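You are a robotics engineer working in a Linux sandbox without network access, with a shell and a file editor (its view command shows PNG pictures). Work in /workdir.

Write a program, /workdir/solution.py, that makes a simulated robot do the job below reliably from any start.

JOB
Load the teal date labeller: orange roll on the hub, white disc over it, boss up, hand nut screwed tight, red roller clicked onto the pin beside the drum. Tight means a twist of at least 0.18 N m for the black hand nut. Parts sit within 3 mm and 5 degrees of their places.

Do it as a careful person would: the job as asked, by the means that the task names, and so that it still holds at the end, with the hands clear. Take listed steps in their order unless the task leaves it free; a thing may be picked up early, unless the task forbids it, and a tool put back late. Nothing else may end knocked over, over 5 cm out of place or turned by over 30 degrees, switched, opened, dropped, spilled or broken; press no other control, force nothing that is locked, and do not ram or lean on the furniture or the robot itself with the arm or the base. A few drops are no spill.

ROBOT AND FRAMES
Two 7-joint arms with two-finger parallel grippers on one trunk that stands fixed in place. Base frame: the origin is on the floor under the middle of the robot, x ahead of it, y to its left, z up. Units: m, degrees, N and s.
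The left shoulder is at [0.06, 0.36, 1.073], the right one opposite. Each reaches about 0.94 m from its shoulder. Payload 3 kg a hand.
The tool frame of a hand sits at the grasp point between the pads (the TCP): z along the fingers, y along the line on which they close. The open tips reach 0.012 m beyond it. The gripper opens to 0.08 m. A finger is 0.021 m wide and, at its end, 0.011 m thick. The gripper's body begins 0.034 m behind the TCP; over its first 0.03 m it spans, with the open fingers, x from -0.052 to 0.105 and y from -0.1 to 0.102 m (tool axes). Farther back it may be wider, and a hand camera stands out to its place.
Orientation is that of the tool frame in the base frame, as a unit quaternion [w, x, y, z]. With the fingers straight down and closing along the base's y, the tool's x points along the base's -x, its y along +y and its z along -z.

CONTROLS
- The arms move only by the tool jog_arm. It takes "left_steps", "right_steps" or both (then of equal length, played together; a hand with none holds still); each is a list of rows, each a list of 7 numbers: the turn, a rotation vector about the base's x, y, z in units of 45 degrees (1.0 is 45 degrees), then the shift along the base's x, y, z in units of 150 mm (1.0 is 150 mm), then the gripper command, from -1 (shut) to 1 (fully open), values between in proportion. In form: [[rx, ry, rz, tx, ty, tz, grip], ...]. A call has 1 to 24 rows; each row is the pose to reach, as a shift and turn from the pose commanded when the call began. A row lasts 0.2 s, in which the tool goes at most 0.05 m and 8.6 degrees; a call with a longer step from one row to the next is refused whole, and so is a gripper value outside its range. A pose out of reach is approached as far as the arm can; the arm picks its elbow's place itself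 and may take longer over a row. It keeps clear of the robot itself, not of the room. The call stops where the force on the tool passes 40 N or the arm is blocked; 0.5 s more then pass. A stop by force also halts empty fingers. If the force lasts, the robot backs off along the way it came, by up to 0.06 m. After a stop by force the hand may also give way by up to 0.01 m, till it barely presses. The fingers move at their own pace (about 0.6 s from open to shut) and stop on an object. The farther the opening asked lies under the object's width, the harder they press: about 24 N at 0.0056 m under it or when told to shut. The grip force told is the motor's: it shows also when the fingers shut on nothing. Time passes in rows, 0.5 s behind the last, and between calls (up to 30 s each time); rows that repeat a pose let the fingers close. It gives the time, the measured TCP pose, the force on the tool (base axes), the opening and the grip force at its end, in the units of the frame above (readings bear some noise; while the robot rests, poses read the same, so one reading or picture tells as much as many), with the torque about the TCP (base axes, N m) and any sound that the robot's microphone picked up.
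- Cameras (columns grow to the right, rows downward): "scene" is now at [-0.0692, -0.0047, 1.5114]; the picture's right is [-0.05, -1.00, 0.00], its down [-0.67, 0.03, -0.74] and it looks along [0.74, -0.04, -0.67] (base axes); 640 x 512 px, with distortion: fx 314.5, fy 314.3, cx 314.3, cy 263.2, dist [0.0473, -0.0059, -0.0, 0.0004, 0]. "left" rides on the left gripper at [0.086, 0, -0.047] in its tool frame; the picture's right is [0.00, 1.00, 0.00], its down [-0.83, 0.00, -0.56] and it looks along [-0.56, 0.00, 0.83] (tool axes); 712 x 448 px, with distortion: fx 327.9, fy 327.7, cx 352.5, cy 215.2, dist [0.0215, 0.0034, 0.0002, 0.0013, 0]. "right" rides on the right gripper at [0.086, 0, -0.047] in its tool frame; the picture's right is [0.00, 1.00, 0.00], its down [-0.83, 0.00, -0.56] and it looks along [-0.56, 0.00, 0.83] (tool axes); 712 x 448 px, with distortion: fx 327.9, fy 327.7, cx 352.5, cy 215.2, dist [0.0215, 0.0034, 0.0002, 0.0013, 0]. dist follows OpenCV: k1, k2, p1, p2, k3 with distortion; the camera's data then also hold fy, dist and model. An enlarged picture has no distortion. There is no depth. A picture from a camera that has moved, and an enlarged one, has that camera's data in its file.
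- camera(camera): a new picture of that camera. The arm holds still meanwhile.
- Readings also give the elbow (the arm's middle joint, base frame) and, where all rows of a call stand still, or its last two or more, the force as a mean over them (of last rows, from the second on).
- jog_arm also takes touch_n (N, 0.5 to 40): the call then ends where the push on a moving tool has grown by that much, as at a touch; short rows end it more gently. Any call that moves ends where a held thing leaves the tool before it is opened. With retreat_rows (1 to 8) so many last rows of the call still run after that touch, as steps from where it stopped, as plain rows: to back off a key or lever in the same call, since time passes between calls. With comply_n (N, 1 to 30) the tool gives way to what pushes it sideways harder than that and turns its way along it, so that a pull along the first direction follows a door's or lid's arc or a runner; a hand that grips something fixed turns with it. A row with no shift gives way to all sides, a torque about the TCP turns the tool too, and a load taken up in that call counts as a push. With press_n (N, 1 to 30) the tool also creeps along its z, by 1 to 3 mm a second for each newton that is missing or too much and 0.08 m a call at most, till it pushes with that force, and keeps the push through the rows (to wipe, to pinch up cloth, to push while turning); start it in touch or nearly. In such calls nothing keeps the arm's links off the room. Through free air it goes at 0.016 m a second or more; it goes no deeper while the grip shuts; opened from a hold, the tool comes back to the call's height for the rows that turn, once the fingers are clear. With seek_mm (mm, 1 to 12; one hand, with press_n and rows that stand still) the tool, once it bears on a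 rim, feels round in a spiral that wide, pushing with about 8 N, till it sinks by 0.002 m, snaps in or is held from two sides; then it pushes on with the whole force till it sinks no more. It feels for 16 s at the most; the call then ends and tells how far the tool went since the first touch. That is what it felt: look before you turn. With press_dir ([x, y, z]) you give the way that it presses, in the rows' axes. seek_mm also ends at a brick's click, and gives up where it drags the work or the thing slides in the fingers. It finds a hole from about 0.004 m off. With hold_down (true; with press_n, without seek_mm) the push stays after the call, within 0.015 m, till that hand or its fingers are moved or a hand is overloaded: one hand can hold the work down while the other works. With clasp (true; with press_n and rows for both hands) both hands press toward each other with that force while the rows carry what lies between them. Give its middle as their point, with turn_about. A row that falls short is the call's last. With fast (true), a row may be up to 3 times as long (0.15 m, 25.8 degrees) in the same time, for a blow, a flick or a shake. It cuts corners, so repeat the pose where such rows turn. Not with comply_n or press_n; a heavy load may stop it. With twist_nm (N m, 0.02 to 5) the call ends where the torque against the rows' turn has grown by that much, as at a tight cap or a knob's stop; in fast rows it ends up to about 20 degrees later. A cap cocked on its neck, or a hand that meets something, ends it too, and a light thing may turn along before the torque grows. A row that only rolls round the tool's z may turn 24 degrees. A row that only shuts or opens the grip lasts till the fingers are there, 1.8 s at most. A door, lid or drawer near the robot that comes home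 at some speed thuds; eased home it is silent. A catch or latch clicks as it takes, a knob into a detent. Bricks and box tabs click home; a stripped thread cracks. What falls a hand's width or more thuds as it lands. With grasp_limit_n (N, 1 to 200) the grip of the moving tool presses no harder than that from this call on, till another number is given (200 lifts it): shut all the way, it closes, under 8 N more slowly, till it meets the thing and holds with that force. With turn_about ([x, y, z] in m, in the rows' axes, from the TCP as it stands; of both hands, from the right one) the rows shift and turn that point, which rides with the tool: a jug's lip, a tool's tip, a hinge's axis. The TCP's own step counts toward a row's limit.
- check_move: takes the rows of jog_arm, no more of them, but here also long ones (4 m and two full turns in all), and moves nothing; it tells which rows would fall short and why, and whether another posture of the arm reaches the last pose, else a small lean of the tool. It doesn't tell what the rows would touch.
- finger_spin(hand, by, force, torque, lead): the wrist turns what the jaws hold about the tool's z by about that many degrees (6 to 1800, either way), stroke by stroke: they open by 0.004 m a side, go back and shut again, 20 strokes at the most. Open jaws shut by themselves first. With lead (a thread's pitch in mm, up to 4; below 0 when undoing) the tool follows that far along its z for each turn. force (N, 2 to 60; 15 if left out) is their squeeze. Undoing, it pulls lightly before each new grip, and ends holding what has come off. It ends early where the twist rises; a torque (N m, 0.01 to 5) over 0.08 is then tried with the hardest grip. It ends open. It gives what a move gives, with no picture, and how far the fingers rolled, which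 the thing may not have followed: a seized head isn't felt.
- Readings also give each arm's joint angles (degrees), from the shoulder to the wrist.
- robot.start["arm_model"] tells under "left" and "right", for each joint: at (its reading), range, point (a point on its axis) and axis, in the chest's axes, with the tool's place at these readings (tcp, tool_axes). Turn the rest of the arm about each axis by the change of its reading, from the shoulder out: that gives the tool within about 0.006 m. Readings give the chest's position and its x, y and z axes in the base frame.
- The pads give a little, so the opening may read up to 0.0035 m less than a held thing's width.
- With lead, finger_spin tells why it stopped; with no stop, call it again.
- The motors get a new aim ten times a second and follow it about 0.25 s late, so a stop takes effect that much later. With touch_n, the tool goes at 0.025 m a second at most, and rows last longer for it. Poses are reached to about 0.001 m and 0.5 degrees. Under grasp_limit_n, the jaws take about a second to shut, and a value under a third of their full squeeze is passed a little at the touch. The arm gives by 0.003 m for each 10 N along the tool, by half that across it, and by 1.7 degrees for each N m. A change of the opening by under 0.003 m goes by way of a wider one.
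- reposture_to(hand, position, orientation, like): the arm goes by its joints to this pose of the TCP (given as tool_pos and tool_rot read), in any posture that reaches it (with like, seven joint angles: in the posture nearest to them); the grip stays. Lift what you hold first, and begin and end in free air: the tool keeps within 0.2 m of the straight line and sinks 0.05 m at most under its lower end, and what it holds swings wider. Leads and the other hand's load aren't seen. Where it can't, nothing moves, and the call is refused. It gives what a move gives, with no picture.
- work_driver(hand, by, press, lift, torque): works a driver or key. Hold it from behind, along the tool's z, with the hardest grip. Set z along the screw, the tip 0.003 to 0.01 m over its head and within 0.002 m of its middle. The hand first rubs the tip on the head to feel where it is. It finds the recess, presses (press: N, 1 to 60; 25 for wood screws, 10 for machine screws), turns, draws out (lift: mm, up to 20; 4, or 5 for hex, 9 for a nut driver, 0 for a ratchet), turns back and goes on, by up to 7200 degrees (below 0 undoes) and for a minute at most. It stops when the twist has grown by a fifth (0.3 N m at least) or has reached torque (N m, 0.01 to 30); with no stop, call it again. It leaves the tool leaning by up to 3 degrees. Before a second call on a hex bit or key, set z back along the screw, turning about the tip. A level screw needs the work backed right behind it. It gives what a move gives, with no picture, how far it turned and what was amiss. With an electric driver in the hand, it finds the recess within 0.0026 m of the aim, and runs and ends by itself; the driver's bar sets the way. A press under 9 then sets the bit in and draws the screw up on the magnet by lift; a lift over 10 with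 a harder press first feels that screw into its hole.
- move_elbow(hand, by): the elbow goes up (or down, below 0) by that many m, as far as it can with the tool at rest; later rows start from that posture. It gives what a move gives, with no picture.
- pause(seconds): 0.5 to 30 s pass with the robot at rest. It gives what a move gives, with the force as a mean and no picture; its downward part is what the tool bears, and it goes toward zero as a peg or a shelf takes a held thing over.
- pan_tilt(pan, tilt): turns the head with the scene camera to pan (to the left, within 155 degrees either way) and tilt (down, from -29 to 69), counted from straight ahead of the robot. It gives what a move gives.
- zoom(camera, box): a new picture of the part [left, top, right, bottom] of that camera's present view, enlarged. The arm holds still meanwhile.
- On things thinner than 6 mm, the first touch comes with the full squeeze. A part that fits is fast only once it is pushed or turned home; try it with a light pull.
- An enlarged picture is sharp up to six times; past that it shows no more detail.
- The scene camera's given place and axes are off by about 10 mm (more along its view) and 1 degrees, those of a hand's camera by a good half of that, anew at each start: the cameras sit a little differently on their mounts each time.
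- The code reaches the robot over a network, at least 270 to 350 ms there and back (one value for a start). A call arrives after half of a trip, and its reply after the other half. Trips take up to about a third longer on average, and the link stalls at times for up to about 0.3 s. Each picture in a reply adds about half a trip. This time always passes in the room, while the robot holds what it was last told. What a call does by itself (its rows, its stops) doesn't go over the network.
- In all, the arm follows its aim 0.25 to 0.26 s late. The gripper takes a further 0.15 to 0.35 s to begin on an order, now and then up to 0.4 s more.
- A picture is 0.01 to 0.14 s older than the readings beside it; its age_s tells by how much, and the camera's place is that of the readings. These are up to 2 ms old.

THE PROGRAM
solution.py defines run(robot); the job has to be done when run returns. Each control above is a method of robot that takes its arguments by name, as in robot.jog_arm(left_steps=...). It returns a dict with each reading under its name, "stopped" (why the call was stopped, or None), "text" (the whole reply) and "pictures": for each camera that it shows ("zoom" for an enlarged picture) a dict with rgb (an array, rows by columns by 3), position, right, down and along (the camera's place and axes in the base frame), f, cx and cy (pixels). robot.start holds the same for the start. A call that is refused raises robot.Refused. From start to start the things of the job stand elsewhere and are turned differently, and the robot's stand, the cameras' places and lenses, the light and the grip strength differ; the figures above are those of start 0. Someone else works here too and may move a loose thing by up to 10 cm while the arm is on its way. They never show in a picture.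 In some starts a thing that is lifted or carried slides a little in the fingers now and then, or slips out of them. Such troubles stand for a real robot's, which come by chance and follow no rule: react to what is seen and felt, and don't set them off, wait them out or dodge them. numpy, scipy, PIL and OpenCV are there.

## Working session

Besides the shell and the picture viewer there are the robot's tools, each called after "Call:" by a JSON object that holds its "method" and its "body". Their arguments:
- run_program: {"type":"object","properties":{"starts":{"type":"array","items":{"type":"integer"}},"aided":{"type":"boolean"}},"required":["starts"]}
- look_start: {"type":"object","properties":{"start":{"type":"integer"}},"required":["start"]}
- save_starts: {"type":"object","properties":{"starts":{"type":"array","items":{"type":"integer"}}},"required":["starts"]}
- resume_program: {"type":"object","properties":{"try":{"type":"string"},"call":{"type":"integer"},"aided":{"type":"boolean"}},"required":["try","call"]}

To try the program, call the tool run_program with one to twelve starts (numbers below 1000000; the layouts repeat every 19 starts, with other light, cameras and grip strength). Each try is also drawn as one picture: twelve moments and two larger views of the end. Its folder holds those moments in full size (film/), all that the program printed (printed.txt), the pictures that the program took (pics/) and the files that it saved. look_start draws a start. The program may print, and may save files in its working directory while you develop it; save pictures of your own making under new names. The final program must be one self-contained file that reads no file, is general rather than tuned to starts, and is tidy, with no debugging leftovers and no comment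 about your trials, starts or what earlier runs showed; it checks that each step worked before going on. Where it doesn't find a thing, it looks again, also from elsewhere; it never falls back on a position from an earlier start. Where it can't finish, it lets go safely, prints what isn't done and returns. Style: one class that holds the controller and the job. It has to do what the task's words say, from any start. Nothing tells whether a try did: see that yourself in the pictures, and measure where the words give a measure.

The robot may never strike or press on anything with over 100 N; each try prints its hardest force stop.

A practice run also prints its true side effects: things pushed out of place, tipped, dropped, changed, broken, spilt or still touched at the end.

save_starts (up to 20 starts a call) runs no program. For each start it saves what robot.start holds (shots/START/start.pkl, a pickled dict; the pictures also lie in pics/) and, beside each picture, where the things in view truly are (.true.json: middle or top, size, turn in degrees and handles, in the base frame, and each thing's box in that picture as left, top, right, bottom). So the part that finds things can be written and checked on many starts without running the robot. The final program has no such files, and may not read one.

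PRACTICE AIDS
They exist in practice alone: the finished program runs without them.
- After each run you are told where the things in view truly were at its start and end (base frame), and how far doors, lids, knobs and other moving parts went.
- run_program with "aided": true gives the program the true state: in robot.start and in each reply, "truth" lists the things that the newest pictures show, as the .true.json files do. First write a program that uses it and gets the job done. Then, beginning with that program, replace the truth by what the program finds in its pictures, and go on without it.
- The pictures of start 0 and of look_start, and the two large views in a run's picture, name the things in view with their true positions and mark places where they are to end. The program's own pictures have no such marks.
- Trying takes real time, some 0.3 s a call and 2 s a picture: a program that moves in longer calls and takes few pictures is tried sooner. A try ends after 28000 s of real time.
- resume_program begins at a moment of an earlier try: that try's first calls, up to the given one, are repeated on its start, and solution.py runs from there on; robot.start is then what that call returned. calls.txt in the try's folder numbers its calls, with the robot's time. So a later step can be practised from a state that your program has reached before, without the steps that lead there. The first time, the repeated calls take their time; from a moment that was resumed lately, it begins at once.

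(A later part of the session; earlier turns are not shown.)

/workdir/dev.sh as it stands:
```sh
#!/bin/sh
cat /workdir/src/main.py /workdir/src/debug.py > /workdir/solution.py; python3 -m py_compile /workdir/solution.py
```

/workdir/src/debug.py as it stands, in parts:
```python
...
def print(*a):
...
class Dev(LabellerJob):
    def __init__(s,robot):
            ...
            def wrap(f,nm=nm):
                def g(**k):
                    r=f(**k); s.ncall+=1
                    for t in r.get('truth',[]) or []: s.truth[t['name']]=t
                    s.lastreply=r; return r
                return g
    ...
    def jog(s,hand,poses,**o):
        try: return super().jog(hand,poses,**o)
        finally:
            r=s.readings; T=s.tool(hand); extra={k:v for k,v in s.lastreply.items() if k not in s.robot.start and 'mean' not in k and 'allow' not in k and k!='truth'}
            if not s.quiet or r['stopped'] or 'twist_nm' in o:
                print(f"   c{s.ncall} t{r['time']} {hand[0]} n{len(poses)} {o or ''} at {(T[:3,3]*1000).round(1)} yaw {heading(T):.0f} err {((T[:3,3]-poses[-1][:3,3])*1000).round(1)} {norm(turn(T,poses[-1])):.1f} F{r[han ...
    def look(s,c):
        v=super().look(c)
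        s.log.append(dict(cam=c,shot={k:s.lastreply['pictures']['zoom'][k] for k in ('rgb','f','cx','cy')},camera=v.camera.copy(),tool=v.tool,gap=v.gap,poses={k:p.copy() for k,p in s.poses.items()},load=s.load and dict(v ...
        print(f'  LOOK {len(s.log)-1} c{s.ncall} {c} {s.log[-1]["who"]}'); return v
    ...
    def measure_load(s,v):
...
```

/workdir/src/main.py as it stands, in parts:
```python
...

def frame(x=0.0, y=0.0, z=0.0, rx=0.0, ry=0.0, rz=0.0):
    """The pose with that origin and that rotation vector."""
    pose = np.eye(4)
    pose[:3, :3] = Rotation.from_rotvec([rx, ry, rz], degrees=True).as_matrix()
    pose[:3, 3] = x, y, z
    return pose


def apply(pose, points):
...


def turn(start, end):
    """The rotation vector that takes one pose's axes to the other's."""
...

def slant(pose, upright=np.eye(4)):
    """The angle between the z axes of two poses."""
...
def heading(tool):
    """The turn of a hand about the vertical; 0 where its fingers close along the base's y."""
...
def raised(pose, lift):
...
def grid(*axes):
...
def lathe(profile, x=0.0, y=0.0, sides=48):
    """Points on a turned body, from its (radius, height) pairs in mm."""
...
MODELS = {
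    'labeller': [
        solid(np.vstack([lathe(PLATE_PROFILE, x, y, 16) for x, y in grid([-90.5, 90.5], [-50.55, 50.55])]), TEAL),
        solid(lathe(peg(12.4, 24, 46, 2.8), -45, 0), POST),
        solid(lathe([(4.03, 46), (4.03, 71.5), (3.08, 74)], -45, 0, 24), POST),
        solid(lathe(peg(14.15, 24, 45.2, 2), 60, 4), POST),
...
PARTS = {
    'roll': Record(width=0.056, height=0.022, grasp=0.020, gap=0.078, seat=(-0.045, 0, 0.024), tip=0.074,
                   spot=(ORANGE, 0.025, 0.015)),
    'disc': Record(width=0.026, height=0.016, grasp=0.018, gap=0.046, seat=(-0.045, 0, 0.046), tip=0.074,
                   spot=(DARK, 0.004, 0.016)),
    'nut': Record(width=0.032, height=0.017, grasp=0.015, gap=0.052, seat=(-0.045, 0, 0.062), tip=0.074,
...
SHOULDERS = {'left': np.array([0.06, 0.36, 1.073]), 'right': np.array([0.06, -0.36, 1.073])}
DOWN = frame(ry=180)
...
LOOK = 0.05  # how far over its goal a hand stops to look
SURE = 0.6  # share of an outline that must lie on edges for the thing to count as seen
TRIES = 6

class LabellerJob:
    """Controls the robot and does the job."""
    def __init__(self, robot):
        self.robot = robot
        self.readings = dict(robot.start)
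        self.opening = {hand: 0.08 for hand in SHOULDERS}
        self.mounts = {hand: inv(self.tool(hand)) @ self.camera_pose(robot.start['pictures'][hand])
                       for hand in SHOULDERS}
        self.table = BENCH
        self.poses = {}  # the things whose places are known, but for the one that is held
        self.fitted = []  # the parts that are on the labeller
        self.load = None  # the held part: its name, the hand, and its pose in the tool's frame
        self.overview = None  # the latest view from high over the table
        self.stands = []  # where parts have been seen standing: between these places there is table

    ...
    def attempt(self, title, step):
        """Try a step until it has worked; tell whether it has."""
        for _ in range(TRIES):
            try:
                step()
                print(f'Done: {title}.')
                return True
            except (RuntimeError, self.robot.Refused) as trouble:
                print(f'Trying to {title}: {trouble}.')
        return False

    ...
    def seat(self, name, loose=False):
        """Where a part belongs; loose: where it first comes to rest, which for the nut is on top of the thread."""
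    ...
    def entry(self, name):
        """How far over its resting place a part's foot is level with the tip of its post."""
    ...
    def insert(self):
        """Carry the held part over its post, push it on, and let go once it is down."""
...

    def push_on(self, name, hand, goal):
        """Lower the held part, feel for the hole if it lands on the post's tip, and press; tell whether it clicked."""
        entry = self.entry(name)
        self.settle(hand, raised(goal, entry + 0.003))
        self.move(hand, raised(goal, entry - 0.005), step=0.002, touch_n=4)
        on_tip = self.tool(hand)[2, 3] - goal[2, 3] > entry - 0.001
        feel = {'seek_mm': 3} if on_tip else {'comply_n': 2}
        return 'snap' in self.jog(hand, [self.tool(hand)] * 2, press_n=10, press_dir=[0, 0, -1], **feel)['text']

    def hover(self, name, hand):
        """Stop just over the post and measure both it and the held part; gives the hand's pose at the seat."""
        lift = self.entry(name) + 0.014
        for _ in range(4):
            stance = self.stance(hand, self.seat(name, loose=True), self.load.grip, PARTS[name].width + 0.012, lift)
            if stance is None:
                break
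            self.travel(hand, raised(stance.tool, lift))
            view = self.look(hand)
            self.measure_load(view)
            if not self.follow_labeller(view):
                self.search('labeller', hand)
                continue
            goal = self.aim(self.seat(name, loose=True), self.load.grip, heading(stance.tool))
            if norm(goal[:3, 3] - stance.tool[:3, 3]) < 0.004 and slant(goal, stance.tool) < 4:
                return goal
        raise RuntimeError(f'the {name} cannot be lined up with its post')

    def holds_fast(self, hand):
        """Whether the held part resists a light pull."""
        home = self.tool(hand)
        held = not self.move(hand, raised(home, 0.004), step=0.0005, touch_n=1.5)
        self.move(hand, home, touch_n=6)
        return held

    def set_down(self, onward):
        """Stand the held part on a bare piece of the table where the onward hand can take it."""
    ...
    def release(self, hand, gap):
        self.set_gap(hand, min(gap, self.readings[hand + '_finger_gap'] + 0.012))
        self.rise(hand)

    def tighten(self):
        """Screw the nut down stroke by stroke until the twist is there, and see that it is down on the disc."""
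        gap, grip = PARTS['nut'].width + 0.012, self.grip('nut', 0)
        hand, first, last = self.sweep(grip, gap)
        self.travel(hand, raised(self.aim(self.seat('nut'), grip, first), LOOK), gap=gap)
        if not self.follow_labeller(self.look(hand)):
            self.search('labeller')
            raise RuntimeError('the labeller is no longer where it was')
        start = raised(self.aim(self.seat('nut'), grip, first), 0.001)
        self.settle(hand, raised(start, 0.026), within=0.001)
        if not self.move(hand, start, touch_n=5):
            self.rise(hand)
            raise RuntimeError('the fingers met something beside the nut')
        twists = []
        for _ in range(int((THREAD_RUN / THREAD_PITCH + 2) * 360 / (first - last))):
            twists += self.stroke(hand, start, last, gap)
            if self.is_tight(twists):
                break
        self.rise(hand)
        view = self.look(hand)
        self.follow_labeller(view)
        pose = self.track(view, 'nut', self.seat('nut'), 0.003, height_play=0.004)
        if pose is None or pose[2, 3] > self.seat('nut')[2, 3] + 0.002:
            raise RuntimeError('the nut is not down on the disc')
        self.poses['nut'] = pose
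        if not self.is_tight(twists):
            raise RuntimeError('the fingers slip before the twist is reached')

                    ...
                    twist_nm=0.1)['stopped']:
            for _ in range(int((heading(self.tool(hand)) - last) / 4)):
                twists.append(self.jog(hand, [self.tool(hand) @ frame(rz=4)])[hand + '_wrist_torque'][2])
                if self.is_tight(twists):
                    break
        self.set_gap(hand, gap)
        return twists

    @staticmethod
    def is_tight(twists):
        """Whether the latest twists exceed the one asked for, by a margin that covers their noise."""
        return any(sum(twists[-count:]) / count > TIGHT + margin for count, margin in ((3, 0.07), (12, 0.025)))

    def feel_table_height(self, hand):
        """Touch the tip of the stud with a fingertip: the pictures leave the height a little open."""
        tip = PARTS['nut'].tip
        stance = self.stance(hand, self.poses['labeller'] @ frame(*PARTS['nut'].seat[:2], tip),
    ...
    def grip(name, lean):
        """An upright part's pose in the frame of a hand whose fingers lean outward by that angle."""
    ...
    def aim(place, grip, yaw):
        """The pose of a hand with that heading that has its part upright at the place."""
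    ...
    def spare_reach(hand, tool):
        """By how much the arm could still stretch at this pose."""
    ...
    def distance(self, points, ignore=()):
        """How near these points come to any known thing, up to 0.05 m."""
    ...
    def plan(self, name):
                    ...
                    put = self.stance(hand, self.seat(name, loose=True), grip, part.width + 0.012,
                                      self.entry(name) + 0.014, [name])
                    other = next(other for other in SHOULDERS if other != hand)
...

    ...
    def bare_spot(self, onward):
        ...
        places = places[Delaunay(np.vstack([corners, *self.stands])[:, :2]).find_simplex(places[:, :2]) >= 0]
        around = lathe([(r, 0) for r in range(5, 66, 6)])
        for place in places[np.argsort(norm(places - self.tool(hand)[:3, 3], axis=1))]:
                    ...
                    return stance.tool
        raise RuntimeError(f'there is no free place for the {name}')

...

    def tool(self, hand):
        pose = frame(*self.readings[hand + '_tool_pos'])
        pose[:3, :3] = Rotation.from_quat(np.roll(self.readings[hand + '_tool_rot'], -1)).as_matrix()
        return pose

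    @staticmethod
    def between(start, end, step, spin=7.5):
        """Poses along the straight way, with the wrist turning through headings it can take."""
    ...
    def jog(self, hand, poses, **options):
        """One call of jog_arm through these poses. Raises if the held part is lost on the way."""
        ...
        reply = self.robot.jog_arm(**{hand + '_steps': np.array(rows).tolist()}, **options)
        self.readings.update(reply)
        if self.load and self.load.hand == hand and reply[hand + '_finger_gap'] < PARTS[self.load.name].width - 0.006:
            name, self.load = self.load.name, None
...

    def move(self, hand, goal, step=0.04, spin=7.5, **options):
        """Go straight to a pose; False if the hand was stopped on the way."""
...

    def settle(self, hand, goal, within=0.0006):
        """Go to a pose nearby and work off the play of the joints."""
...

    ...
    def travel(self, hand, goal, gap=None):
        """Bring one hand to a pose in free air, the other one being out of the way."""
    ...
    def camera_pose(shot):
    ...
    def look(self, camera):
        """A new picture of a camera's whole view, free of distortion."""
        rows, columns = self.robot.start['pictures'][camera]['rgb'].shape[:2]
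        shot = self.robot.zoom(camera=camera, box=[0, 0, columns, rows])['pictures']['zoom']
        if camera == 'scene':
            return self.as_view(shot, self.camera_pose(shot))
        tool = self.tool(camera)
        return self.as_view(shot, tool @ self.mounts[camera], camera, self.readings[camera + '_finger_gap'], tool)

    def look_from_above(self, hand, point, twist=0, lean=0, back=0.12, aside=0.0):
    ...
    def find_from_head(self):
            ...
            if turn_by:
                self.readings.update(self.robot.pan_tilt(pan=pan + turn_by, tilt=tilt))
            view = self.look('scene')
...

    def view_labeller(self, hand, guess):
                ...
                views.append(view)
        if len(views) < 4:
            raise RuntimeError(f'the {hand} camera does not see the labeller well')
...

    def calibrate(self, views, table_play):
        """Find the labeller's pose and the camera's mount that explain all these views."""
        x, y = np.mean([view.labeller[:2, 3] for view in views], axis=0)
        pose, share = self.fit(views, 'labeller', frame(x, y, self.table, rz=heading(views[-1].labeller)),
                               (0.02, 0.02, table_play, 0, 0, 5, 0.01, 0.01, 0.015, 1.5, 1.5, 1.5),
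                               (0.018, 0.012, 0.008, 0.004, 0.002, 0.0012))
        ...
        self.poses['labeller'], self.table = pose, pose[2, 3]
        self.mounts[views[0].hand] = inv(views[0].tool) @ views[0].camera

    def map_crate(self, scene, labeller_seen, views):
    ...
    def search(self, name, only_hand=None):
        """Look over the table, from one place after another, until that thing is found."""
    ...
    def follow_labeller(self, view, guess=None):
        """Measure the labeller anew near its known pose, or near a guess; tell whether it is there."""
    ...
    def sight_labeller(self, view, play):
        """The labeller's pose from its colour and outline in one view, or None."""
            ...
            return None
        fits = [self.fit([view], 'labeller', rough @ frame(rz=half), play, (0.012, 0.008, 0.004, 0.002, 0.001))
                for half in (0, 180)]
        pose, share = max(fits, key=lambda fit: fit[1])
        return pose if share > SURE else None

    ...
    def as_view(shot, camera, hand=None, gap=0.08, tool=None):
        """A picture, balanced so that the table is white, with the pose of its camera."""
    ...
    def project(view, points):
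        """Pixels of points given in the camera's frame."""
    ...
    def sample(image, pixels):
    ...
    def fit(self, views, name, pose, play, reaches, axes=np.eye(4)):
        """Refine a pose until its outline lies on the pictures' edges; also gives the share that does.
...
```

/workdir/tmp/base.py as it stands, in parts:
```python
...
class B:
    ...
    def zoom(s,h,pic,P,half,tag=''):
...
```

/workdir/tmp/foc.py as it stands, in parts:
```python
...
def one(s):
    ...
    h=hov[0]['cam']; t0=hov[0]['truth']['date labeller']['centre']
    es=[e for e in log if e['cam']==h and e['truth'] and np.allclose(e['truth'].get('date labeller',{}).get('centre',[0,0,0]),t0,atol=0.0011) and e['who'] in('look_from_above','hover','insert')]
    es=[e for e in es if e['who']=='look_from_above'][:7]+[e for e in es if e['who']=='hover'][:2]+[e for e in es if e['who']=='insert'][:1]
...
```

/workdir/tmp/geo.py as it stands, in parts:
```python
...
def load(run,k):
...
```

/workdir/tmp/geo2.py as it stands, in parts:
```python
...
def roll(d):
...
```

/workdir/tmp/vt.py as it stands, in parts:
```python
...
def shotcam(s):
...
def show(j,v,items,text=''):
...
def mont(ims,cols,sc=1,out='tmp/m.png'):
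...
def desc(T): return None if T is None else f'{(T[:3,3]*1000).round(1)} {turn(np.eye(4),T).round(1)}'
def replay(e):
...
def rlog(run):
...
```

```bash
cd /workdir && python3 - <<'E'
s=open('tmp/foc.py').read()
s=s.replace("    out=[]\n","""    out=[]
    import json,glob
    d=f'runs/014_start{s}'; G={}
    for e,fn in zip(log,sorted(glob.glob(d+'/pics/*zoom.json'))):
        if e['cam']!='scene': G.setdefault(e['cam'],[]).append(inv(e['tool'])@shotcam(json.load(open(fn)))); e['sc']=shotcam(json.load(open(fn)))
    for h in G:
        g=np.median(G[h],axis=0); g[:3,:3]=Rotation.from_matrix(g[:3,:3]).as_matrix(); G[h]=g
    for e in log:
        if e['cam']!='scene': e['tool']=e['sc']@inv(G[e['cam']])
""")
open('tmp/foc2.py','w').write(s)
E
python3 tmp/foc2.py
```

```text
s0 left f0 df 0.00% lab [0.6 1.4] mount [ 1.4 -1.1 -0.2] [-0.06  0.11 -0.06] [0.89, 0.9, 0.87, 0.92, 0.92, 0.79, 0.78, 0.77]
s0 left f1 df -0.38% lab [0.7 1.4] mount [ 1.3 -1.2  0.5] [-0.08  0.13 -0.05] [0.89, 0.9, 0.88, 0.91, 0.92, 0.78, 0.77, 0.85]
s1 left f0 df 0.00% lab [-0.2  0.5] mount [-0.7 -2.3 -0.5] [-0.3  -0.06  0.27] [0.92, 0.87, 0.92, 0.94, 0.91, 0.7, 0.72, 0.8]
s1 left f1 df -0.18% lab [-0.1  0.5] mount [-0.7 -2.3 -0.1] [-0.3  -0.05  0.26] [0.92, 0.87, 0.92, 0.94, 0.91, 0.7, 0.72, 0.8]
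s2 left f0 df 0.00% lab [ 2.6 -0.2] mount [-0.4  0.3  0.6] [-0.11  0.15  0.03] [0.92, 0.84, 0.88, 0.92, 0.91, 0.93, 0.77, 0.76, 0.79]
s2 left f1 df -0.42% lab [ 2.7 -0.3] mount [-0.4  0.4  1.4] [-0.11  0.14  0.02] [0.92, 0.84, 0.9, 0.92, 0.92, 0.93, 0.77, 0.77, 0.81]
s3 left f0 df 0.00% lab [1.9 0.1] mount [1.7 1.7 1. ] [ 0.04 -0.15  0.16] [0.92, 0.91, 0.83, 0.9, 0.89, 0.89, 0.82, 0.82, 0.73]
s3 left f1 df -0.47% lab [2. 0.] mount [1.6 1.7 1.9] [ 0.06 -0.13  0.13] [0.92, 0.9, 0.88, 0.91, 0.89, 0.89, 0.83, 0.82, 0.76]
s5 right f0 df 0.00% lab [-0.1 -0.9] mount [-0.7 -1.9  0.3] [-0.2   0.01 -0.01] [0.94, 0.94, 0.89, 0.9, 0.82, 0.93, 0.92, 0.8, 0.8]
s5 right f1 df -0.47% lab [ 0.1 -0.9] mount [-0.7 -1.7  1.1] [-0.18  0.01  0.  ] [0.93, 0.95, 0.89, 0.9, 0.82, 0.93, 0.91, 0.8, 0.82]
s8 left f0 df 0.00% lab [1.8 0.5] mount [1.5 0.2 0.6] [-0.06 -0.07  0.09] [0.94, 0.88, 0.83, 0.94, 0.87, 0.78, 0.82, 0.83]
s8 left f1 df -0.58% lab [1.9 0.5] mount [1.5 0.2 1.7] [-0.06 -0.08  0.09] [0.94, 0.88, 0.85, 0.94, 0.88, 0.81, 0.83, 0.85]
s9 left f0 df 0.00% lab [-2.7 -2.1] mount [-0.6  0.7 -0.1] [ 0.25 -0.04  0.4 ] [0.92, 0.91, 0.89, 0.93, 0.91, 0.88, 0.92, 0.8, 0.82, 0.76]
s9 left f1 df -0.42% lab [-2.5 -2.2] mount [-0.6  0.9  0.6] [ 0.26 -0.02  0.39] [0.91, 0.91, 0.91, 0.92, 0.9, 0.89, 0.91, 0.77, 0.83, 0.81]
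s10 left f0 df 0.00% lab [0.3 1.4] mount [ 0.3 -0.6 -0. ] [ 0.    0.27 -0.37] [0.88, 0.86, 0.89, 0.93, 0.88, 0.8, 0.78, 0.87]
s10 left f1 df -0.04% lab [0.3 1.4] mount [ 0.3 -0.6  0. ] [ 0.01  0.27 -0.37] [0.88, 0.86, 0.88, 0.93, 0.88, 0.8, 0.78, 0.87]
s11 left f0 df 0.00% lab [1.6 0.2] mount [0.  1.2 1.1] [ 0.02  0.16 -0.03] [0.95, 0.88, 0.83, 0.92, 0.85, 0.95, 0.82, 0.79, 0.78]
s11 left f1 df -0.53% lab [1.8 0.2] mount [0.  1.3 2. ] [ 0.03  0.17 -0.07] [0.94, 0.88, 0.88, 0.92, 0.85, 0.95, 0.83, 0.82, 0.78]
```

```bash
cd /workdir && cat src/main.py > solution.py && cat >> solution.py <<'E'

np.set_printoptions(precision=2, suppress=True, linewidth=200)
def run(robot):
    j=LabellerJob(robot); h='right'
    def rep(tag,goal): T=j.tool(h); print(tag,j.readings['time'],(T[:3,3]-goal[:3,3])*1000,turn(goal,T))
    def raw(rows,**k): j.readings.update(robot.jog_arm(right_steps=rows,**k))
    G=frame(0.68,-0.2,1.0,rz=10)@DOWN
    for k,(G,extra) in enumerate([(G,0),(raised(G,0.05),0),(G,0),(frame(0.03,0.05)@G,3),(raised(G,0.02),3),(G,3)]):
        P=j.between(j.tool(h),G,0.03); j.jog(h,P+[P[-1]]*extra); rep(f'move{k}',G)
        for i in range(2): j.readings.update(robot.pause(seconds=0.5)); rep('  pause',G)
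    for i in range(2): raw([[0,0,0,0,0,0,1]]); rep('  zero',G)
    for d in (0.0005,0.0005,0.0005,0.0005,-0.001,-0.001,0.002,-0.002):
        raw([[0,0,0,d/0.15,0,0,1]]); rep(f'  dx {d*1000}',G); j.readings.update(robot.pause(seconds=0.5)); rep('     pause',G)
E
```

```text
(no output)
```

Call:
{"method": "run_program", "body": {"starts": [0], "aided": true}}

```text
start 0: the program ran to its end; ended at 50 s after 36 calls; force stops 0; side effects: none; picture: runs/015_start0/film.png
truly, at the start (base frame, m): date labeller middle [0.634, -0.038, 0.887], turned 14.0 degrees; orange label roll middle [0.583, 0.153, 0.861], turned 45.0 degrees; white guide disc middle [0.704, 0.151, 0.858], turned -52.0 degrees; black hand nut middle [0.658, -0.21, 0.858], turned 68.0 degrees; red ink roller middle [0.721, -0.152, 0.87], turned -10.0 degrees; bench scale tare button middle [0.789, 0.275, 0.869], slid to -0.0 (shut 0.0, open 0.002)
truly, at the end (base frame, m): date labeller middle [0.634, -0.038, 0.887], turned 14.0 degrees; orange label roll middle [0.583, 0.153, 0.861], turned 45.0 degrees; white guide disc middle [0.704, 0.151, 0.858], turned -52.0 degrees; black hand nut middle [0.658, -0.21, 0.858], turned 68.0 degrees; red ink roller middle [0.721, -0.152, 0.87], turned -10.0 degrees; picking crate middle [1.025, -0.095, 0.935], turned 0.0 degrees; goods-in card middle [0.855, 0.145, 0.85], turned -87.0 degrees; bench scale tare button middle [0.789, 0.275, 0.869], slid to -0.0 (shut 0.0, open 0.002)
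truly, parts that move: bench scale tare button slides from 0 (shut) to 2 (open) mm: -0 at the start, -0 to -0 on the way, -0 at the end; ink pad lid turns from 0 (shut) to 175 (open) degrees: -0 at the start, -0 to -0 on the way, -0 at the end
move0 2.9 [-0.6 -0.6 -1.3] [ 0.09  0.24 -0.02]
  pause 4.3 [-0.7 -0.6 -1.4] [ 0.09  0.24 -0.02]
  pause 5.7 [-0.7 -0.6 -1.4] [ 0.09  0.24 -0.02]
move1 7.7 [1.6 0.4 0.9] [ 0.02 -0.23 -0.02]
  pause 9.1 [1.6 0.3 1.1] [ 0.02 -0.23 -0.02]
  pause 10.4 [1.6 0.3 1.1] [ 0.02 -0.23 -0.02]
move2 11.7 [0.1 0.7 0.1] [ 0.01 -0.11 -0.02]
  pause 13.1 [0.1 0.6 0.2] [-0.    0.   -0.02]
  pause 14.5 [0.1 0.6 0.2] [-0.    0.   -0.02]
move3 16.4 [-0.1  0.6 -1. ] [-0.    0.   -0.02]
  pause 17.7 [-0.1  0.7 -0.9] [-0.    0.   -0.02]
  pause 19.1 [-0.1  0.7 -0.9] [-0.    0.   -0.02]
move4 21.2 [-0.3  0.5  0.7] [-0.    0.   -0.02]
  pause 22.6 [-0.3  0.5  0.7] [-0.    0.   -0.02]
  pause 24.0 [-0.3  0.5  0.7] [-0.    0.   -0.02]
move5 25.6 [-0.5 -1.7  0.3] [-0.    0.   -0.02]
  pause 27.1 [-0.5 -1.7  0.3] [-0.    0.   -0.02]
  pause 28.5 [-0.4 -1.8  0.3] [-0.    0.   -0.02]
  zero 29.6 [-0.4 -1.7  0.3] [-0.    0.   -0.02]
  zero 30.6 [-0.4 -1.7  0.3] [-0.    0.   -0.02]
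  dx 0.5 31.8 [ 0.5 -1.9  0.3] [-0.    0.   -0.02]
     pause 33.2 [ 0.6 -1.8  0.3] [-0.    0.   -0.02]
  dx 0.5 34.2 [ 0.6 -1.8  0.3] [-0.    0.   -0.02]
     pause 35.6 [ 0.6 -1.8  0.3] [-0.    0.   -0.02]
  dx 0.5 36.7 [ 1.4 -2.   0.2] [-0.    0.   -0.02]
     pause 38.1 [ 1.5 -2.   0.3] [-0.    0.   -0.02]
  dx 0.5 39.1 [ 1.5 -2.   0.3] [-0.    0.   -0.02]
     pause 40.5 [ 1.5 -2.   0.3] [-0.    0.   -0.02]
  dx -1.0 41.6 [ 1.5 -2.   0.3] [-0.    0.   -0.02]
     pause 42.9 [ 1.5 -2.   0.3] [-0.    0.   -0.02]
  dx -1.0 44.0 [ 0.1 -1.6  0. ] [ 0.01 -0.11 -0.02]
     pause 45.3 [ 0.1 -1.7  0. ] [-0.    0.   -0.02]
  dx 2.0 46.4 [ 1.1 -2.1  0. ] [-0.    0.   -0.02]
     pause 47.7 [ 1.2 -2.   0.1] [-0.    0.   -0.02]
  dx -2.0 48.8 [-0.7 -0.8 -0.2] [-0.    0.   -0.02]
     pause 50.3 [-0.6 -1.  -0.1] [-0.    0.   -0.02]
```

```bash
cd /workdir && cat src/main.py > solution.py && cat >> solution.py <<'E'

np.set_printoptions(precision=2, suppress=True, linewidth=200)
def run(robot):
    j=LabellerJob(robot); h='right'; M=j.mounts[h]; print('mount',M[:3,3]*1000)
    def raw(rows,**k): j.readings.update(robot.jog_arm(right_steps=rows,**k))
    G=frame(0.57,-0.06,1.0,rz=10)@DOWN; j.move(h,G)
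    st={'L':None}
    def rep(tag):
        shot=robot.zoom(camera=h,box=[0,0,712,448])['pictures']['zoom']; C=j.camera_pose(shot); T=j.tool(h); T2=C@inv(M)
        v=j.as_view(shot,G@M,h,0.08,G)
        if st['L'] is None: st['L']=j.sight_labeller(v,(0.01,0.01,0.015,1,1,5)); st['L']=j.fit([v],'labeller',st['L'],(0.01,0.01,0.015,1,1,5),(0.002,0.001))[0]; st['0']=(T,T2)
        L,sh=j.fit([v],'labeller',st['L'],(0.01,0.01,0.01,0,0,0),(0.006,0.003,0.0015,0.001))
        print(tag,'reading',(T[:3,3]-st['0'][0][:3,3])*1000,turn(st['0'][0],T),'shot',(T2[:3,3]-st['0'][1][:3,3])*1000,turn(st['0'][1],T2),'image',-(L[:3,3]-st['L'][:3,3])*1000,round(sh,2))
    rep('start'); rep('again')
    for d in (0.0005,0.0005,0.0005,0.0005,-0.001,-0.001,0.002,-0.002):
        raw([[0,0,0,d/0.15,0,0,1]]); rep(f'dx {d*1000}')
    for k in range(6):
        u=np.random.RandomState(k).uniform(-0.15,0.15,3); raw([[0,0,0,*u,1],[0,0,0,0,0,0,1]]); rep('there and back')
E
```

```text
(no output)
```

Call:
{"method": "run_program", "body": {"starts": [0], "aided": true}}

```text
start 0: the program ran to its end; ended at 29 s after 31 calls; force stops 0; side effects: none; picture: runs/016_start0/film.png
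truly, at the start (base frame, m): date labeller middle [0.634, -0.038, 0.887], turned 14.0 degrees; orange label roll middle [0.583, 0.153, 0.861], turned 45.0 degrees; white guide disc middle [0.704, 0.151, 0.858], turned -52.0 degrees; black hand nut middle [0.658, -0.21, 0.858], turned 68.0 degrees; red ink roller middle [0.721, -0.152, 0.87], turned -10.0 degrees; bench scale tare button middle [0.789, 0.275, 0.869], slid to -0.0 (shut 0.0, open 0.002)
truly, at the end (base frame, m): date labeller middle [0.634, -0.038, 0.887], turned 14.0 degrees; orange label roll middle [0.583, 0.153, 0.861], turned 45.0 degrees; white guide disc middle [0.704, 0.151, 0.858], turned -52.0 degrees; black hand nut middle [0.658, -0.21, 0.858], turned 68.0 degrees; red ink roller middle [0.721, -0.152, 0.87], turned -10.0 degrees; goods-in card middle [0.855, 0.145, 0.85], turned -87.0 degrees; bench scale tare button middle [0.789, 0.275, 0.869], slid to -0.0 (shut 0.0, open 0.002)
truly, parts that move: bench scale tare button slides from 0 (shut) to 2 (open) mm: -0 at the start, -0 to -0 on the way, -0 at the end
mount [ 85.2   1.  -47.1]
start reading [0. 0. 0.] [0. 0. 0.] shot [0. 0. 0.] [0. 0. 0.] image [-0.   -0.    0.01] 0.69
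again reading [0. 0. 0.] [0. 0. 0.] shot [ 0.12 -0.2   0.24] [ 0.03 -0.02 -0.02] image [ 0.05 -0.38  0.39] 0.71
dx 0.5 reading [1.1 0.4 0.5] [-0.11 -0.01 -0.  ] shot [ 1.21 -0.31  1.01] [ 0.05 -0.   -0.03] image [ 1.15 -0.41  1.31] 0.71
dx 0.5 reading [1.  0.4 0.5] [-0.11 -0.01 -0.  ] shot [ 1.22 -0.3   1.13] [ 0.05 -0.01 -0.03] image [ 1.16 -0.4   1.4 ] 0.72
dx 0.5 reading [2.2 0.6 0.8] [-0.11 -0.01 -0.  ] shot [ 2.31 -0.06  1.31] [ 0.01 -0.   -0.05] image [ 2.35 -0.25  1.49] 0.71
dx 0.5 reading [2.1 0.6 0.9] [-0.11 -0.01 -0.  ] shot [ 2.42 -0.05  1.41] [ 0.02 -0.01 -0.05] image [ 2.31 -0.28  1.66] 0.71
dx -1.0 reading [1.4 0.1 1.9] [0. 0. 0.] shot [ 1.5  -0.58  2.31] [ 0.04 -0.   -0.01] image [ 1.55 -0.75  2.51] 0.72
dx -1.0 reading [0.3 0.  1.8] [-0.11 -0.01 -0.  ] shot [ 0.52 -0.51  2.24] [ 0.03 -0.02 -0.03] image [ 0.42 -0.72  2.55] 0.7
dx 2.0 reading [2.5 0.2 1.5] [-0.12  0.1   0.11] shot [ 2.42 -0.94  2.12] [ 0.02 -0.01 -0.04] image [ 2.6  -0.82  2.35] 0.72
dx -2.0 reading [ 0.4 -0.9  1.7] [0. 0. 0.] shot [ 0.11 -1.5   2.23] [ 0.04 -0.01 -0.02] image [ 0.39 -1.76  2.49] 0.71
there and back reading [ 0.5 -0.2  2.1] [-0.    0.    0.11] shot [ 0.62 -1.1   2.93] [ 0.03 -0.01 -0.02] image [ 0.62 -1.04  3.12] 0.71
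there and back reading [ 0.3 -0.2  1.2] [-0.    0.    0.11] shot [ 0.73 -0.53  1.24] [ 0.03 -0.02 -0.04] image [ 0.81 -0.6   1.52] 0.71
there and back reading [-0.6 -1.2  1.3] [-0.11 -0.01 -0.  ] shot [-0.49 -1.68  1.53] [ 0.02 -0.02 -0.  ] image [-0.54 -2.03  1.81] 0.69
there and back reading [-0.5 -0.1  0.3] [-0.    0.    0.11] shot [-0.38 -1.11  1.13] [ 0.03 -0.02 -0.02] image [-0.31 -1.05  1.36] 0.7
there and back reading [-0.8  0.   2.2] [0. 0. 0.] shot [-0.79 -0.71  2.71] [ 0.03 -0.   -0.03] image [-0.82 -0.91  3.05] 0.7
there and back reading [-2.  -0.9  2.3] [-0.01  0.11  0.11] shot [-1.79 -1.6   2.72] [ 0.05 -0.01 -0.03] image [-1.91 -1.81  3.15] 0.7
```

```bash
cd /workdir && cat > tmp/bs.py <<'E'
import sys; sys.path.insert(0,'tmp')
from vt import *
ims=[]
for s in (0,3,5,11):
    log=pickle.load(open(f'runs/014_start{s}/log.pkl','rb'))
    hv=next(i for i,e in enumerate(log) if e['who']=='hover'); e=[e for e in log[:hv] if e['who']=='look_from_above'][-1]
    j,v=replay(e); j.poses=log[hv]['poses']; st=[p[:3,3] for k,p in log[hv-1]['poses'].items() if k in PARTS]
    steps=np.arange(-0.3,0.3,0.02); places=j.poses['labeller'][:3,3]+grid(steps,steps,[0])
    corners=apply(j.poses['labeller'],MODELS['labeller'][0].points)
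    inside=Delaunay(np.vstack([corners,*st])[:,:2]).find_simplex(places[:,:2])>=0
    around=lathe([(r,0) for r in range(5,66,6)]); im=show(j,v,[],f's{s}')
    for p,i in zip(places,inside):
        seen=j.sample(v.rgb,j.project(v,apply(inv(v.camera),p+around))[None])[0]
        ok=[seen.min()>=0.5,np.ptp(seen,axis=1).max()<=0.15,j.distance(p+around)>=0.005]
        u=j.project(v,apply(inv(v.camera),p)).astype(int)
        cv2.circle(im,tuple(u),3 if i else 1,(0,255,0) if all(ok) else (0,0,255) if not ok[2] else (255,0,0) if not ok[0] else (0,255,255),-1)
    ims.append(im)
mont(ims,2,0.9)
E
python3 tmp/bs.py
```

```text
(no output)
```

View /workdir/tmp/m.png

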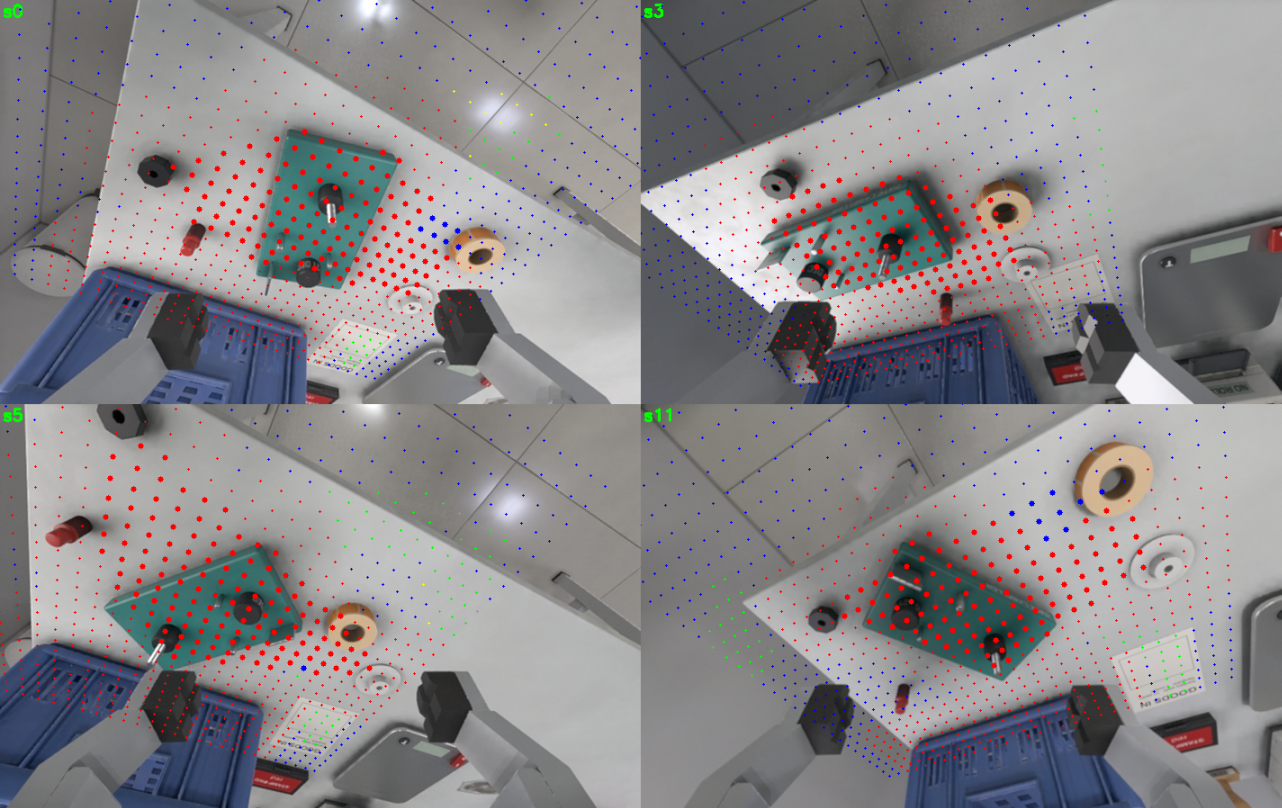

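```bash
cd /workdir && cp src/main.py tmp/main_014.py && python3 - <<'E'
s=open('src/main.py').read()
def rep(a,b,n=1):
    global s
    assert s.count(a)>=1,a
    if n==1: assert s.count(a)==1,(s.count(a),a)
    s=s.replace(a,b)
rep('''        self.readings = dict(robot.start)
        self.opening = {hand: 0.08 for hand in SHOULDERS}
        self.mounts = {hand: inv(self.tool(hand)) @ self.camera_pose(robot.start['pictures'][hand])
                       for hand in SHOULDERS}
''','''        self.tools, self.gaps = {}, {}  # each hand's pose and the opening of its fingers
        self.note(robot.start)
        self.opening = {hand: 0.08 for hand in SHOULDERS}  # as last ordered
        self.mounts = {hand: [] for hand in SHOULDERS}  # each picture's given camera pose, in the tool's frame
        self.corrections = {hand: np.eye(4) for hand in SHOULDERS}  # the true camera in the given one's frame
''')
rep('''    def tool(self, hand):
        pose = frame(*self.readings[hand + '_tool_pos'])
        pose[:3, :3] = Rotation.from_quat(np.roll(self.readings[hand + '_tool_rot'], -1)).as_matrix()
        return pose
''','''    def note(self, reply):
        for hand in SHOULDERS:
            self.tools[hand] = posed(reply[hand + '_tool_pos'], Rotation.from_quat(np.roll(reply[hand + '_tool_rot'], -1)))
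            self.gaps[hand] = reply[hand + '_finger_gap']
''')
rep('''def frame(x=0.0, y=0.0, z=0.0, rx=0.0, ry=0.0, rz=0.0):
    """The pose with that origin and that rotation vector."""
    pose = np.eye(4)
    pose[:3, :3] = Rotation.from_rotvec([rx, ry, rz], degrees=True).as_matrix()
    pose[:3, 3] = x, y, z
    return pose
''','''def posed(origin, rotation):
    pose = np.eye(4)
    pose[:3, :3], pose[:3, 3] = rotation.as_matrix(), origin
    return pose


def frame(x=0.0, y=0.0, z=0.0, rx=0.0, ry=0.0, rz=0.0):
    """The pose with that origin and that rotation vector."""
    return posed((x, y, z), Rotation.from_rotvec([rx, ry, rz], degrees=True))
''')
s=s.replace('self.tool(hand)','self.tools[hand]')
s=s.replace("self.readings[hand + '_finger_gap']",'self.gaps[hand]')
rep("        self.readings.update(reply)\n        if self.load and self.load.hand == hand and reply[hand + '_finger_gap'] <","        self.note(reply)\n        if self.load and self.load.hand == hand and self.gaps[hand] <")
rep("self.readings.update(self.robot.pan_tilt(pan=pan + turn_by, tilt=tilt))","self.robot.pan_tilt(pan=pan + turn_by, tilt=tilt)")
rep('''    @staticmethod
    def camera_pose(shot):
        pose = frame(*shot['position'])
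        pose[:3, :3] = Rotation.from_matrix(np.c_[shot['right'], shot['down'], shot['along']]).as_matrix()
        return pose

''','')
rep('''        """A new picture of a camera's whole view, free of distortion."""
''','''        """A new picture of a camera's whole view, free of distortion.

        A hand's pose is taken from its camera's, which is steadier than the arm's readings.
        """
''')
rep('''        if camera == 'scene':
            return self.as_view(shot, self.camera_pose(shot))
        tool = self.tool(camera)
        return self.as_view(shot, tool @ self.mounts[camera], camera, self.readings[camera + '_finger_gap'], tool)
''','''        given = posed(shot['position'], Rotation.from_matrix(np.c_[shot['right'], shot['down'], shot['along']]))
        if camera == 'scene':
            return self.as_view(shot, given)
        self.mounts[camera].append(inv(self.tools[camera]) @ given)
        mount = np.mean(self.mounts[camera], axis=0)
        self.tools[camera] = given @ inv(posed(mount[:3, 3], Rotation.from_matrix(mount[:3, :3])))
        return self.as_view(shot, given @ self.corrections[camera], camera, self.gaps[camera], self.tools[camera])
''')
rep('''        x, y = np.mean([view.labeller[:2, 3] for view in views], axis=0)
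''','''        x, y = np.mean([view.labeller[:2, 3] for view in views], axis=0)
        before = views[0].camera
''')
rep("        self.mounts[views[0].hand] = inv(views[0].tool) @ views[0].camera\n","        self.corrections[views[0].hand] = self.corrections[views[0].hand] @ inv(before) @ views[0].camera\n")
rep('''        fits = [self.fit([view], 'labeller', rough @ frame(rz=half), play, (0.012, 0.008, 0.004, 0.002, 0.001))
                for half in (0, 180)]
''','''        sight = (rough[:3, 3] - view.camera[:3, 3]) / norm(rough[:3, 3] - view.camera[:3, 3])
        fits = [self.fit([view], 'labeller', frame(*depth * sight) @ rough @ frame(rz=half), play,
                         (0.012, 0.008, 0.004, 0.002, 0.001))
                for half in (0, 180) for depth in {-play[2], 0, play[2]}]
''')
# insertion
a=s.index('    def push_on('); b=s.index('    def holds_fast(')
s=s[:a]+'''    def push_on(self, name, hand, goal):
        """Lower the held part, feel for the hole if it lands on the post's tip, and press; tell whether it clicked."""
        heard = self.jog(hand, self.between(self.tools[hand], goal, 0.003), touch_n=4)['text']
        short = self.tools[hand][2, 3] - goal[2, 3]
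        if short > self.entry(name) - 0.001:
            rows, feel = 2, {'seek_mm': 3}
        else:
            rows, feel = 4 + int(max(short, 0) / 0.002), {'comply_n': 2}
        heard += self.jog(hand, [self.tools[hand]] * rows, press_n=10, press_dir=[0, 0, -1], **feel)['text']
        return 'snap' in heard

    def hover(self, name, hand):
        """Come down to just over the post, measuring it and the held part; gives the hand's pose at the seat."""
        for _ in range(4):
            lift = self.entry(name) + HOVER
            stance = self.stance(hand, self.seat(name, loose=True), self.load.grip, PARTS[name].width + 0.012, lift)
            if stance is None:
                break
            goal = stance.tool
            self.travel(hand, raised(goal, lift))
            for nearer in (0.007, 0.002, None):
                view, planned = self.look(hand), goal
                self.measure_load(view)
                if not self.follow_labeller(view):
                    self.search('labeller', hand)
                    break
                goal = self.aim(self.seat(name, loose=True), self.load.grip, heading(goal))
                if norm(goal[:3, 3] - planned[:3, 3]) > 0.004 or slant(goal, planned) > 4:
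                    break
                if nearer is None:
                    return goal
                self.move(hand, raised(goal, self.entry(name) + nearer), touch_n=4)
        raise RuntimeError(f'the {name} cannot be lined up with its post')

'''+s[b:]
rep("self.entry(name) + 0.014, [name])","self.entry(name) + HOVER, [name])")
rep("SURE = 0.6","HOVER = 0.014  # how far over the tip of its post a part is brought at first\nSURE = 0.6")
rep("TRIES = 6","TRIES = 10")
rep("def settle(self, hand, goal, within=0.0006):","def settle(self, hand, goal, within=0.001):")
s=s.replace(", within=0.001)\n",")\n")
a=s.index("        around = lathe([(r, 0) for r in range(5, 66, 6)])"); b=s.index("        raise RuntimeError(f'there is no free place")
s=s[:a]+'''        around = lathe([(r, 0) for r in range(4, 41, 6)])
        seen = self.sample(self.overview.rgb, self.project(
            self.overview, apply(inv(self.overview.camera), places[:, None] + around)))
        places = np.vstack([places[(seen.min((1, 2)) > 0.4) & (np.ptp(seen, axis=2).max(1) < 0.15)], *self.stands])
        for place in places[np.argsort(norm(places - self.tools[hand][:3, 3], axis=1))]:
            reachable = self.spare_reach(onward, self.aim(frame(*place), self.grip(name, 0), 0)) > 0.03
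            if self.distance(place + around) > 0.003 and (reachable or onward == hand):
                stance = self.stance(hand, frame(*place), self.load.grip, PARTS[name].gap, LOOK)
                if stance:
                    return stance.tool
'''+s[b:]
rep("except (RuntimeError, self.robot.Refused) as trouble","except (RuntimeError, ValueError, self.robot.Refused) as trouble")
open('src/main.py','w').write(s)

d=open('src/debug.py').read()
d=d.replace("r=s.readings; T=s.tool(hand)","r=s.lastreply; T=s.tools[hand]").replace("mounts=dict(s.mounts)","mounts=dict(s.corrections)").replace("j.readings['time']","j.t")
d=d.replace("s.lastreply=r; return r","s.lastreply=r; s.t=r.get('time',getattr(s,'t',0)); return r")
d=d.replace("            if not s.quiet or","            if 'right_force' not in r: print('   REFUSED',o)\n            elif not s.quiet or")
open('src/debug.py','w').write(d)
E
grep -n "readings\|self.tool(" src/main.py; ./dev.sh; python3 tmp/s7.py 014_start7 1 2 3 4 5 2>&1 | tail -12; cat tmp/s7.py | head -20
```

```text
640:        A hand's pose is taken from its camera's, which is steadier than the arm's readings.
1 [652.3  39.9 850. ] [  0.    0.  102.6] [('[648.   38.1 855.5] [ -0.1   1.1 102.5]', np.float64(0.54)), ('[648.5  37.3 854.9] [ -0.6   0.1 -77.2]', np.float64(0.47))]
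2 [648.  36. 850.] [  0.    0.  103.3] [('[644.1  43.7 866.3] [ -0.5   0.2 103.2]', np.float64(0.94)), ('[644.2  43.6 866.3] [ -0.1  -0.5 -76.8]', np.float64(0.54))]
3 [664.   44.9 850. ] [  0.    0.  102.5] [('[665.5  36.8 846. ] [ -0.1   2.8 101.3]', np.float64(0.5)), ('[672.7  39.8 839.4] [ -0.7   0.2 -77.2]', np.float64(0.42))]
4 [643.3  40.7 850. ] [  0.    0.  103.4] [('[634.3  37.3 865.4] [  0.4   0.1 103.4]', np.float64(0.92)), ('[634.3  37.2 865.4] [  0.2   0.5 -76.5]', np.float64(0.45))]
5 [645.   36.2 850. ] [  0.    0.  103.1] [('[641.9  40.9 866.2] [ -0.3  -0.1 103.1]', np.float64(0.92)), ('[642.   40.7 866.1] [  0.2  -0.3 -76.9]', np.float64(0.56))]
import sys; sys.path.insert(0,'tmp')
from vt import *
log=rlog(sys.argv[1]); ims=[]
for i in map(int,sys.argv[2:]):
    j,v=replay(log[i]); rough=j.footprint(v,TEAL,0.024)
    fits=[j.fit([v],'labeller',rough@frame(rz=h),(0.01,0.01,0.015,1,1,5),(0.012,0.008,0.004,0.002,0.001)) for h in (0,180)] if rough is not None else []
    print(i,desc(rough),[(desc(p),round(s,2)) for p,s in fits])
    ims.append(show(j,v,[('labeller',max(fits,key=lambda f:f[1])[0])] if fits else [],str(i)))
mont(ims,3,0.85)
```

```bash
cd /workdir && python3 - <<'E'
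import sys; sys.path.insert(0,'tmp')
from vt import *
log=rlog('014_start7')
for i in range(1,6):
    j,v=replay(log[i]); t=time.time(); print(i,desc(j.sight_labeller(v,(0.01,0.01,0.015,1,1,5))),round(time.time()-t,2))
E
sed -i "s/        if len(views) < 4:/        if len(views) < 3:/" src/main.py; ./dev.sh
```

```text
1 None 0.26
2 [644.1  43.8 866.4] [ -0.4   0.2 103.2] 0.27
3 None 0.23
4 [634.3  37.3 865.4] [  0.4   0.1 103.4] 0.26
5 [641.9  41.  866.2] [ -0.3  -0.1 103.1] 0.27
```

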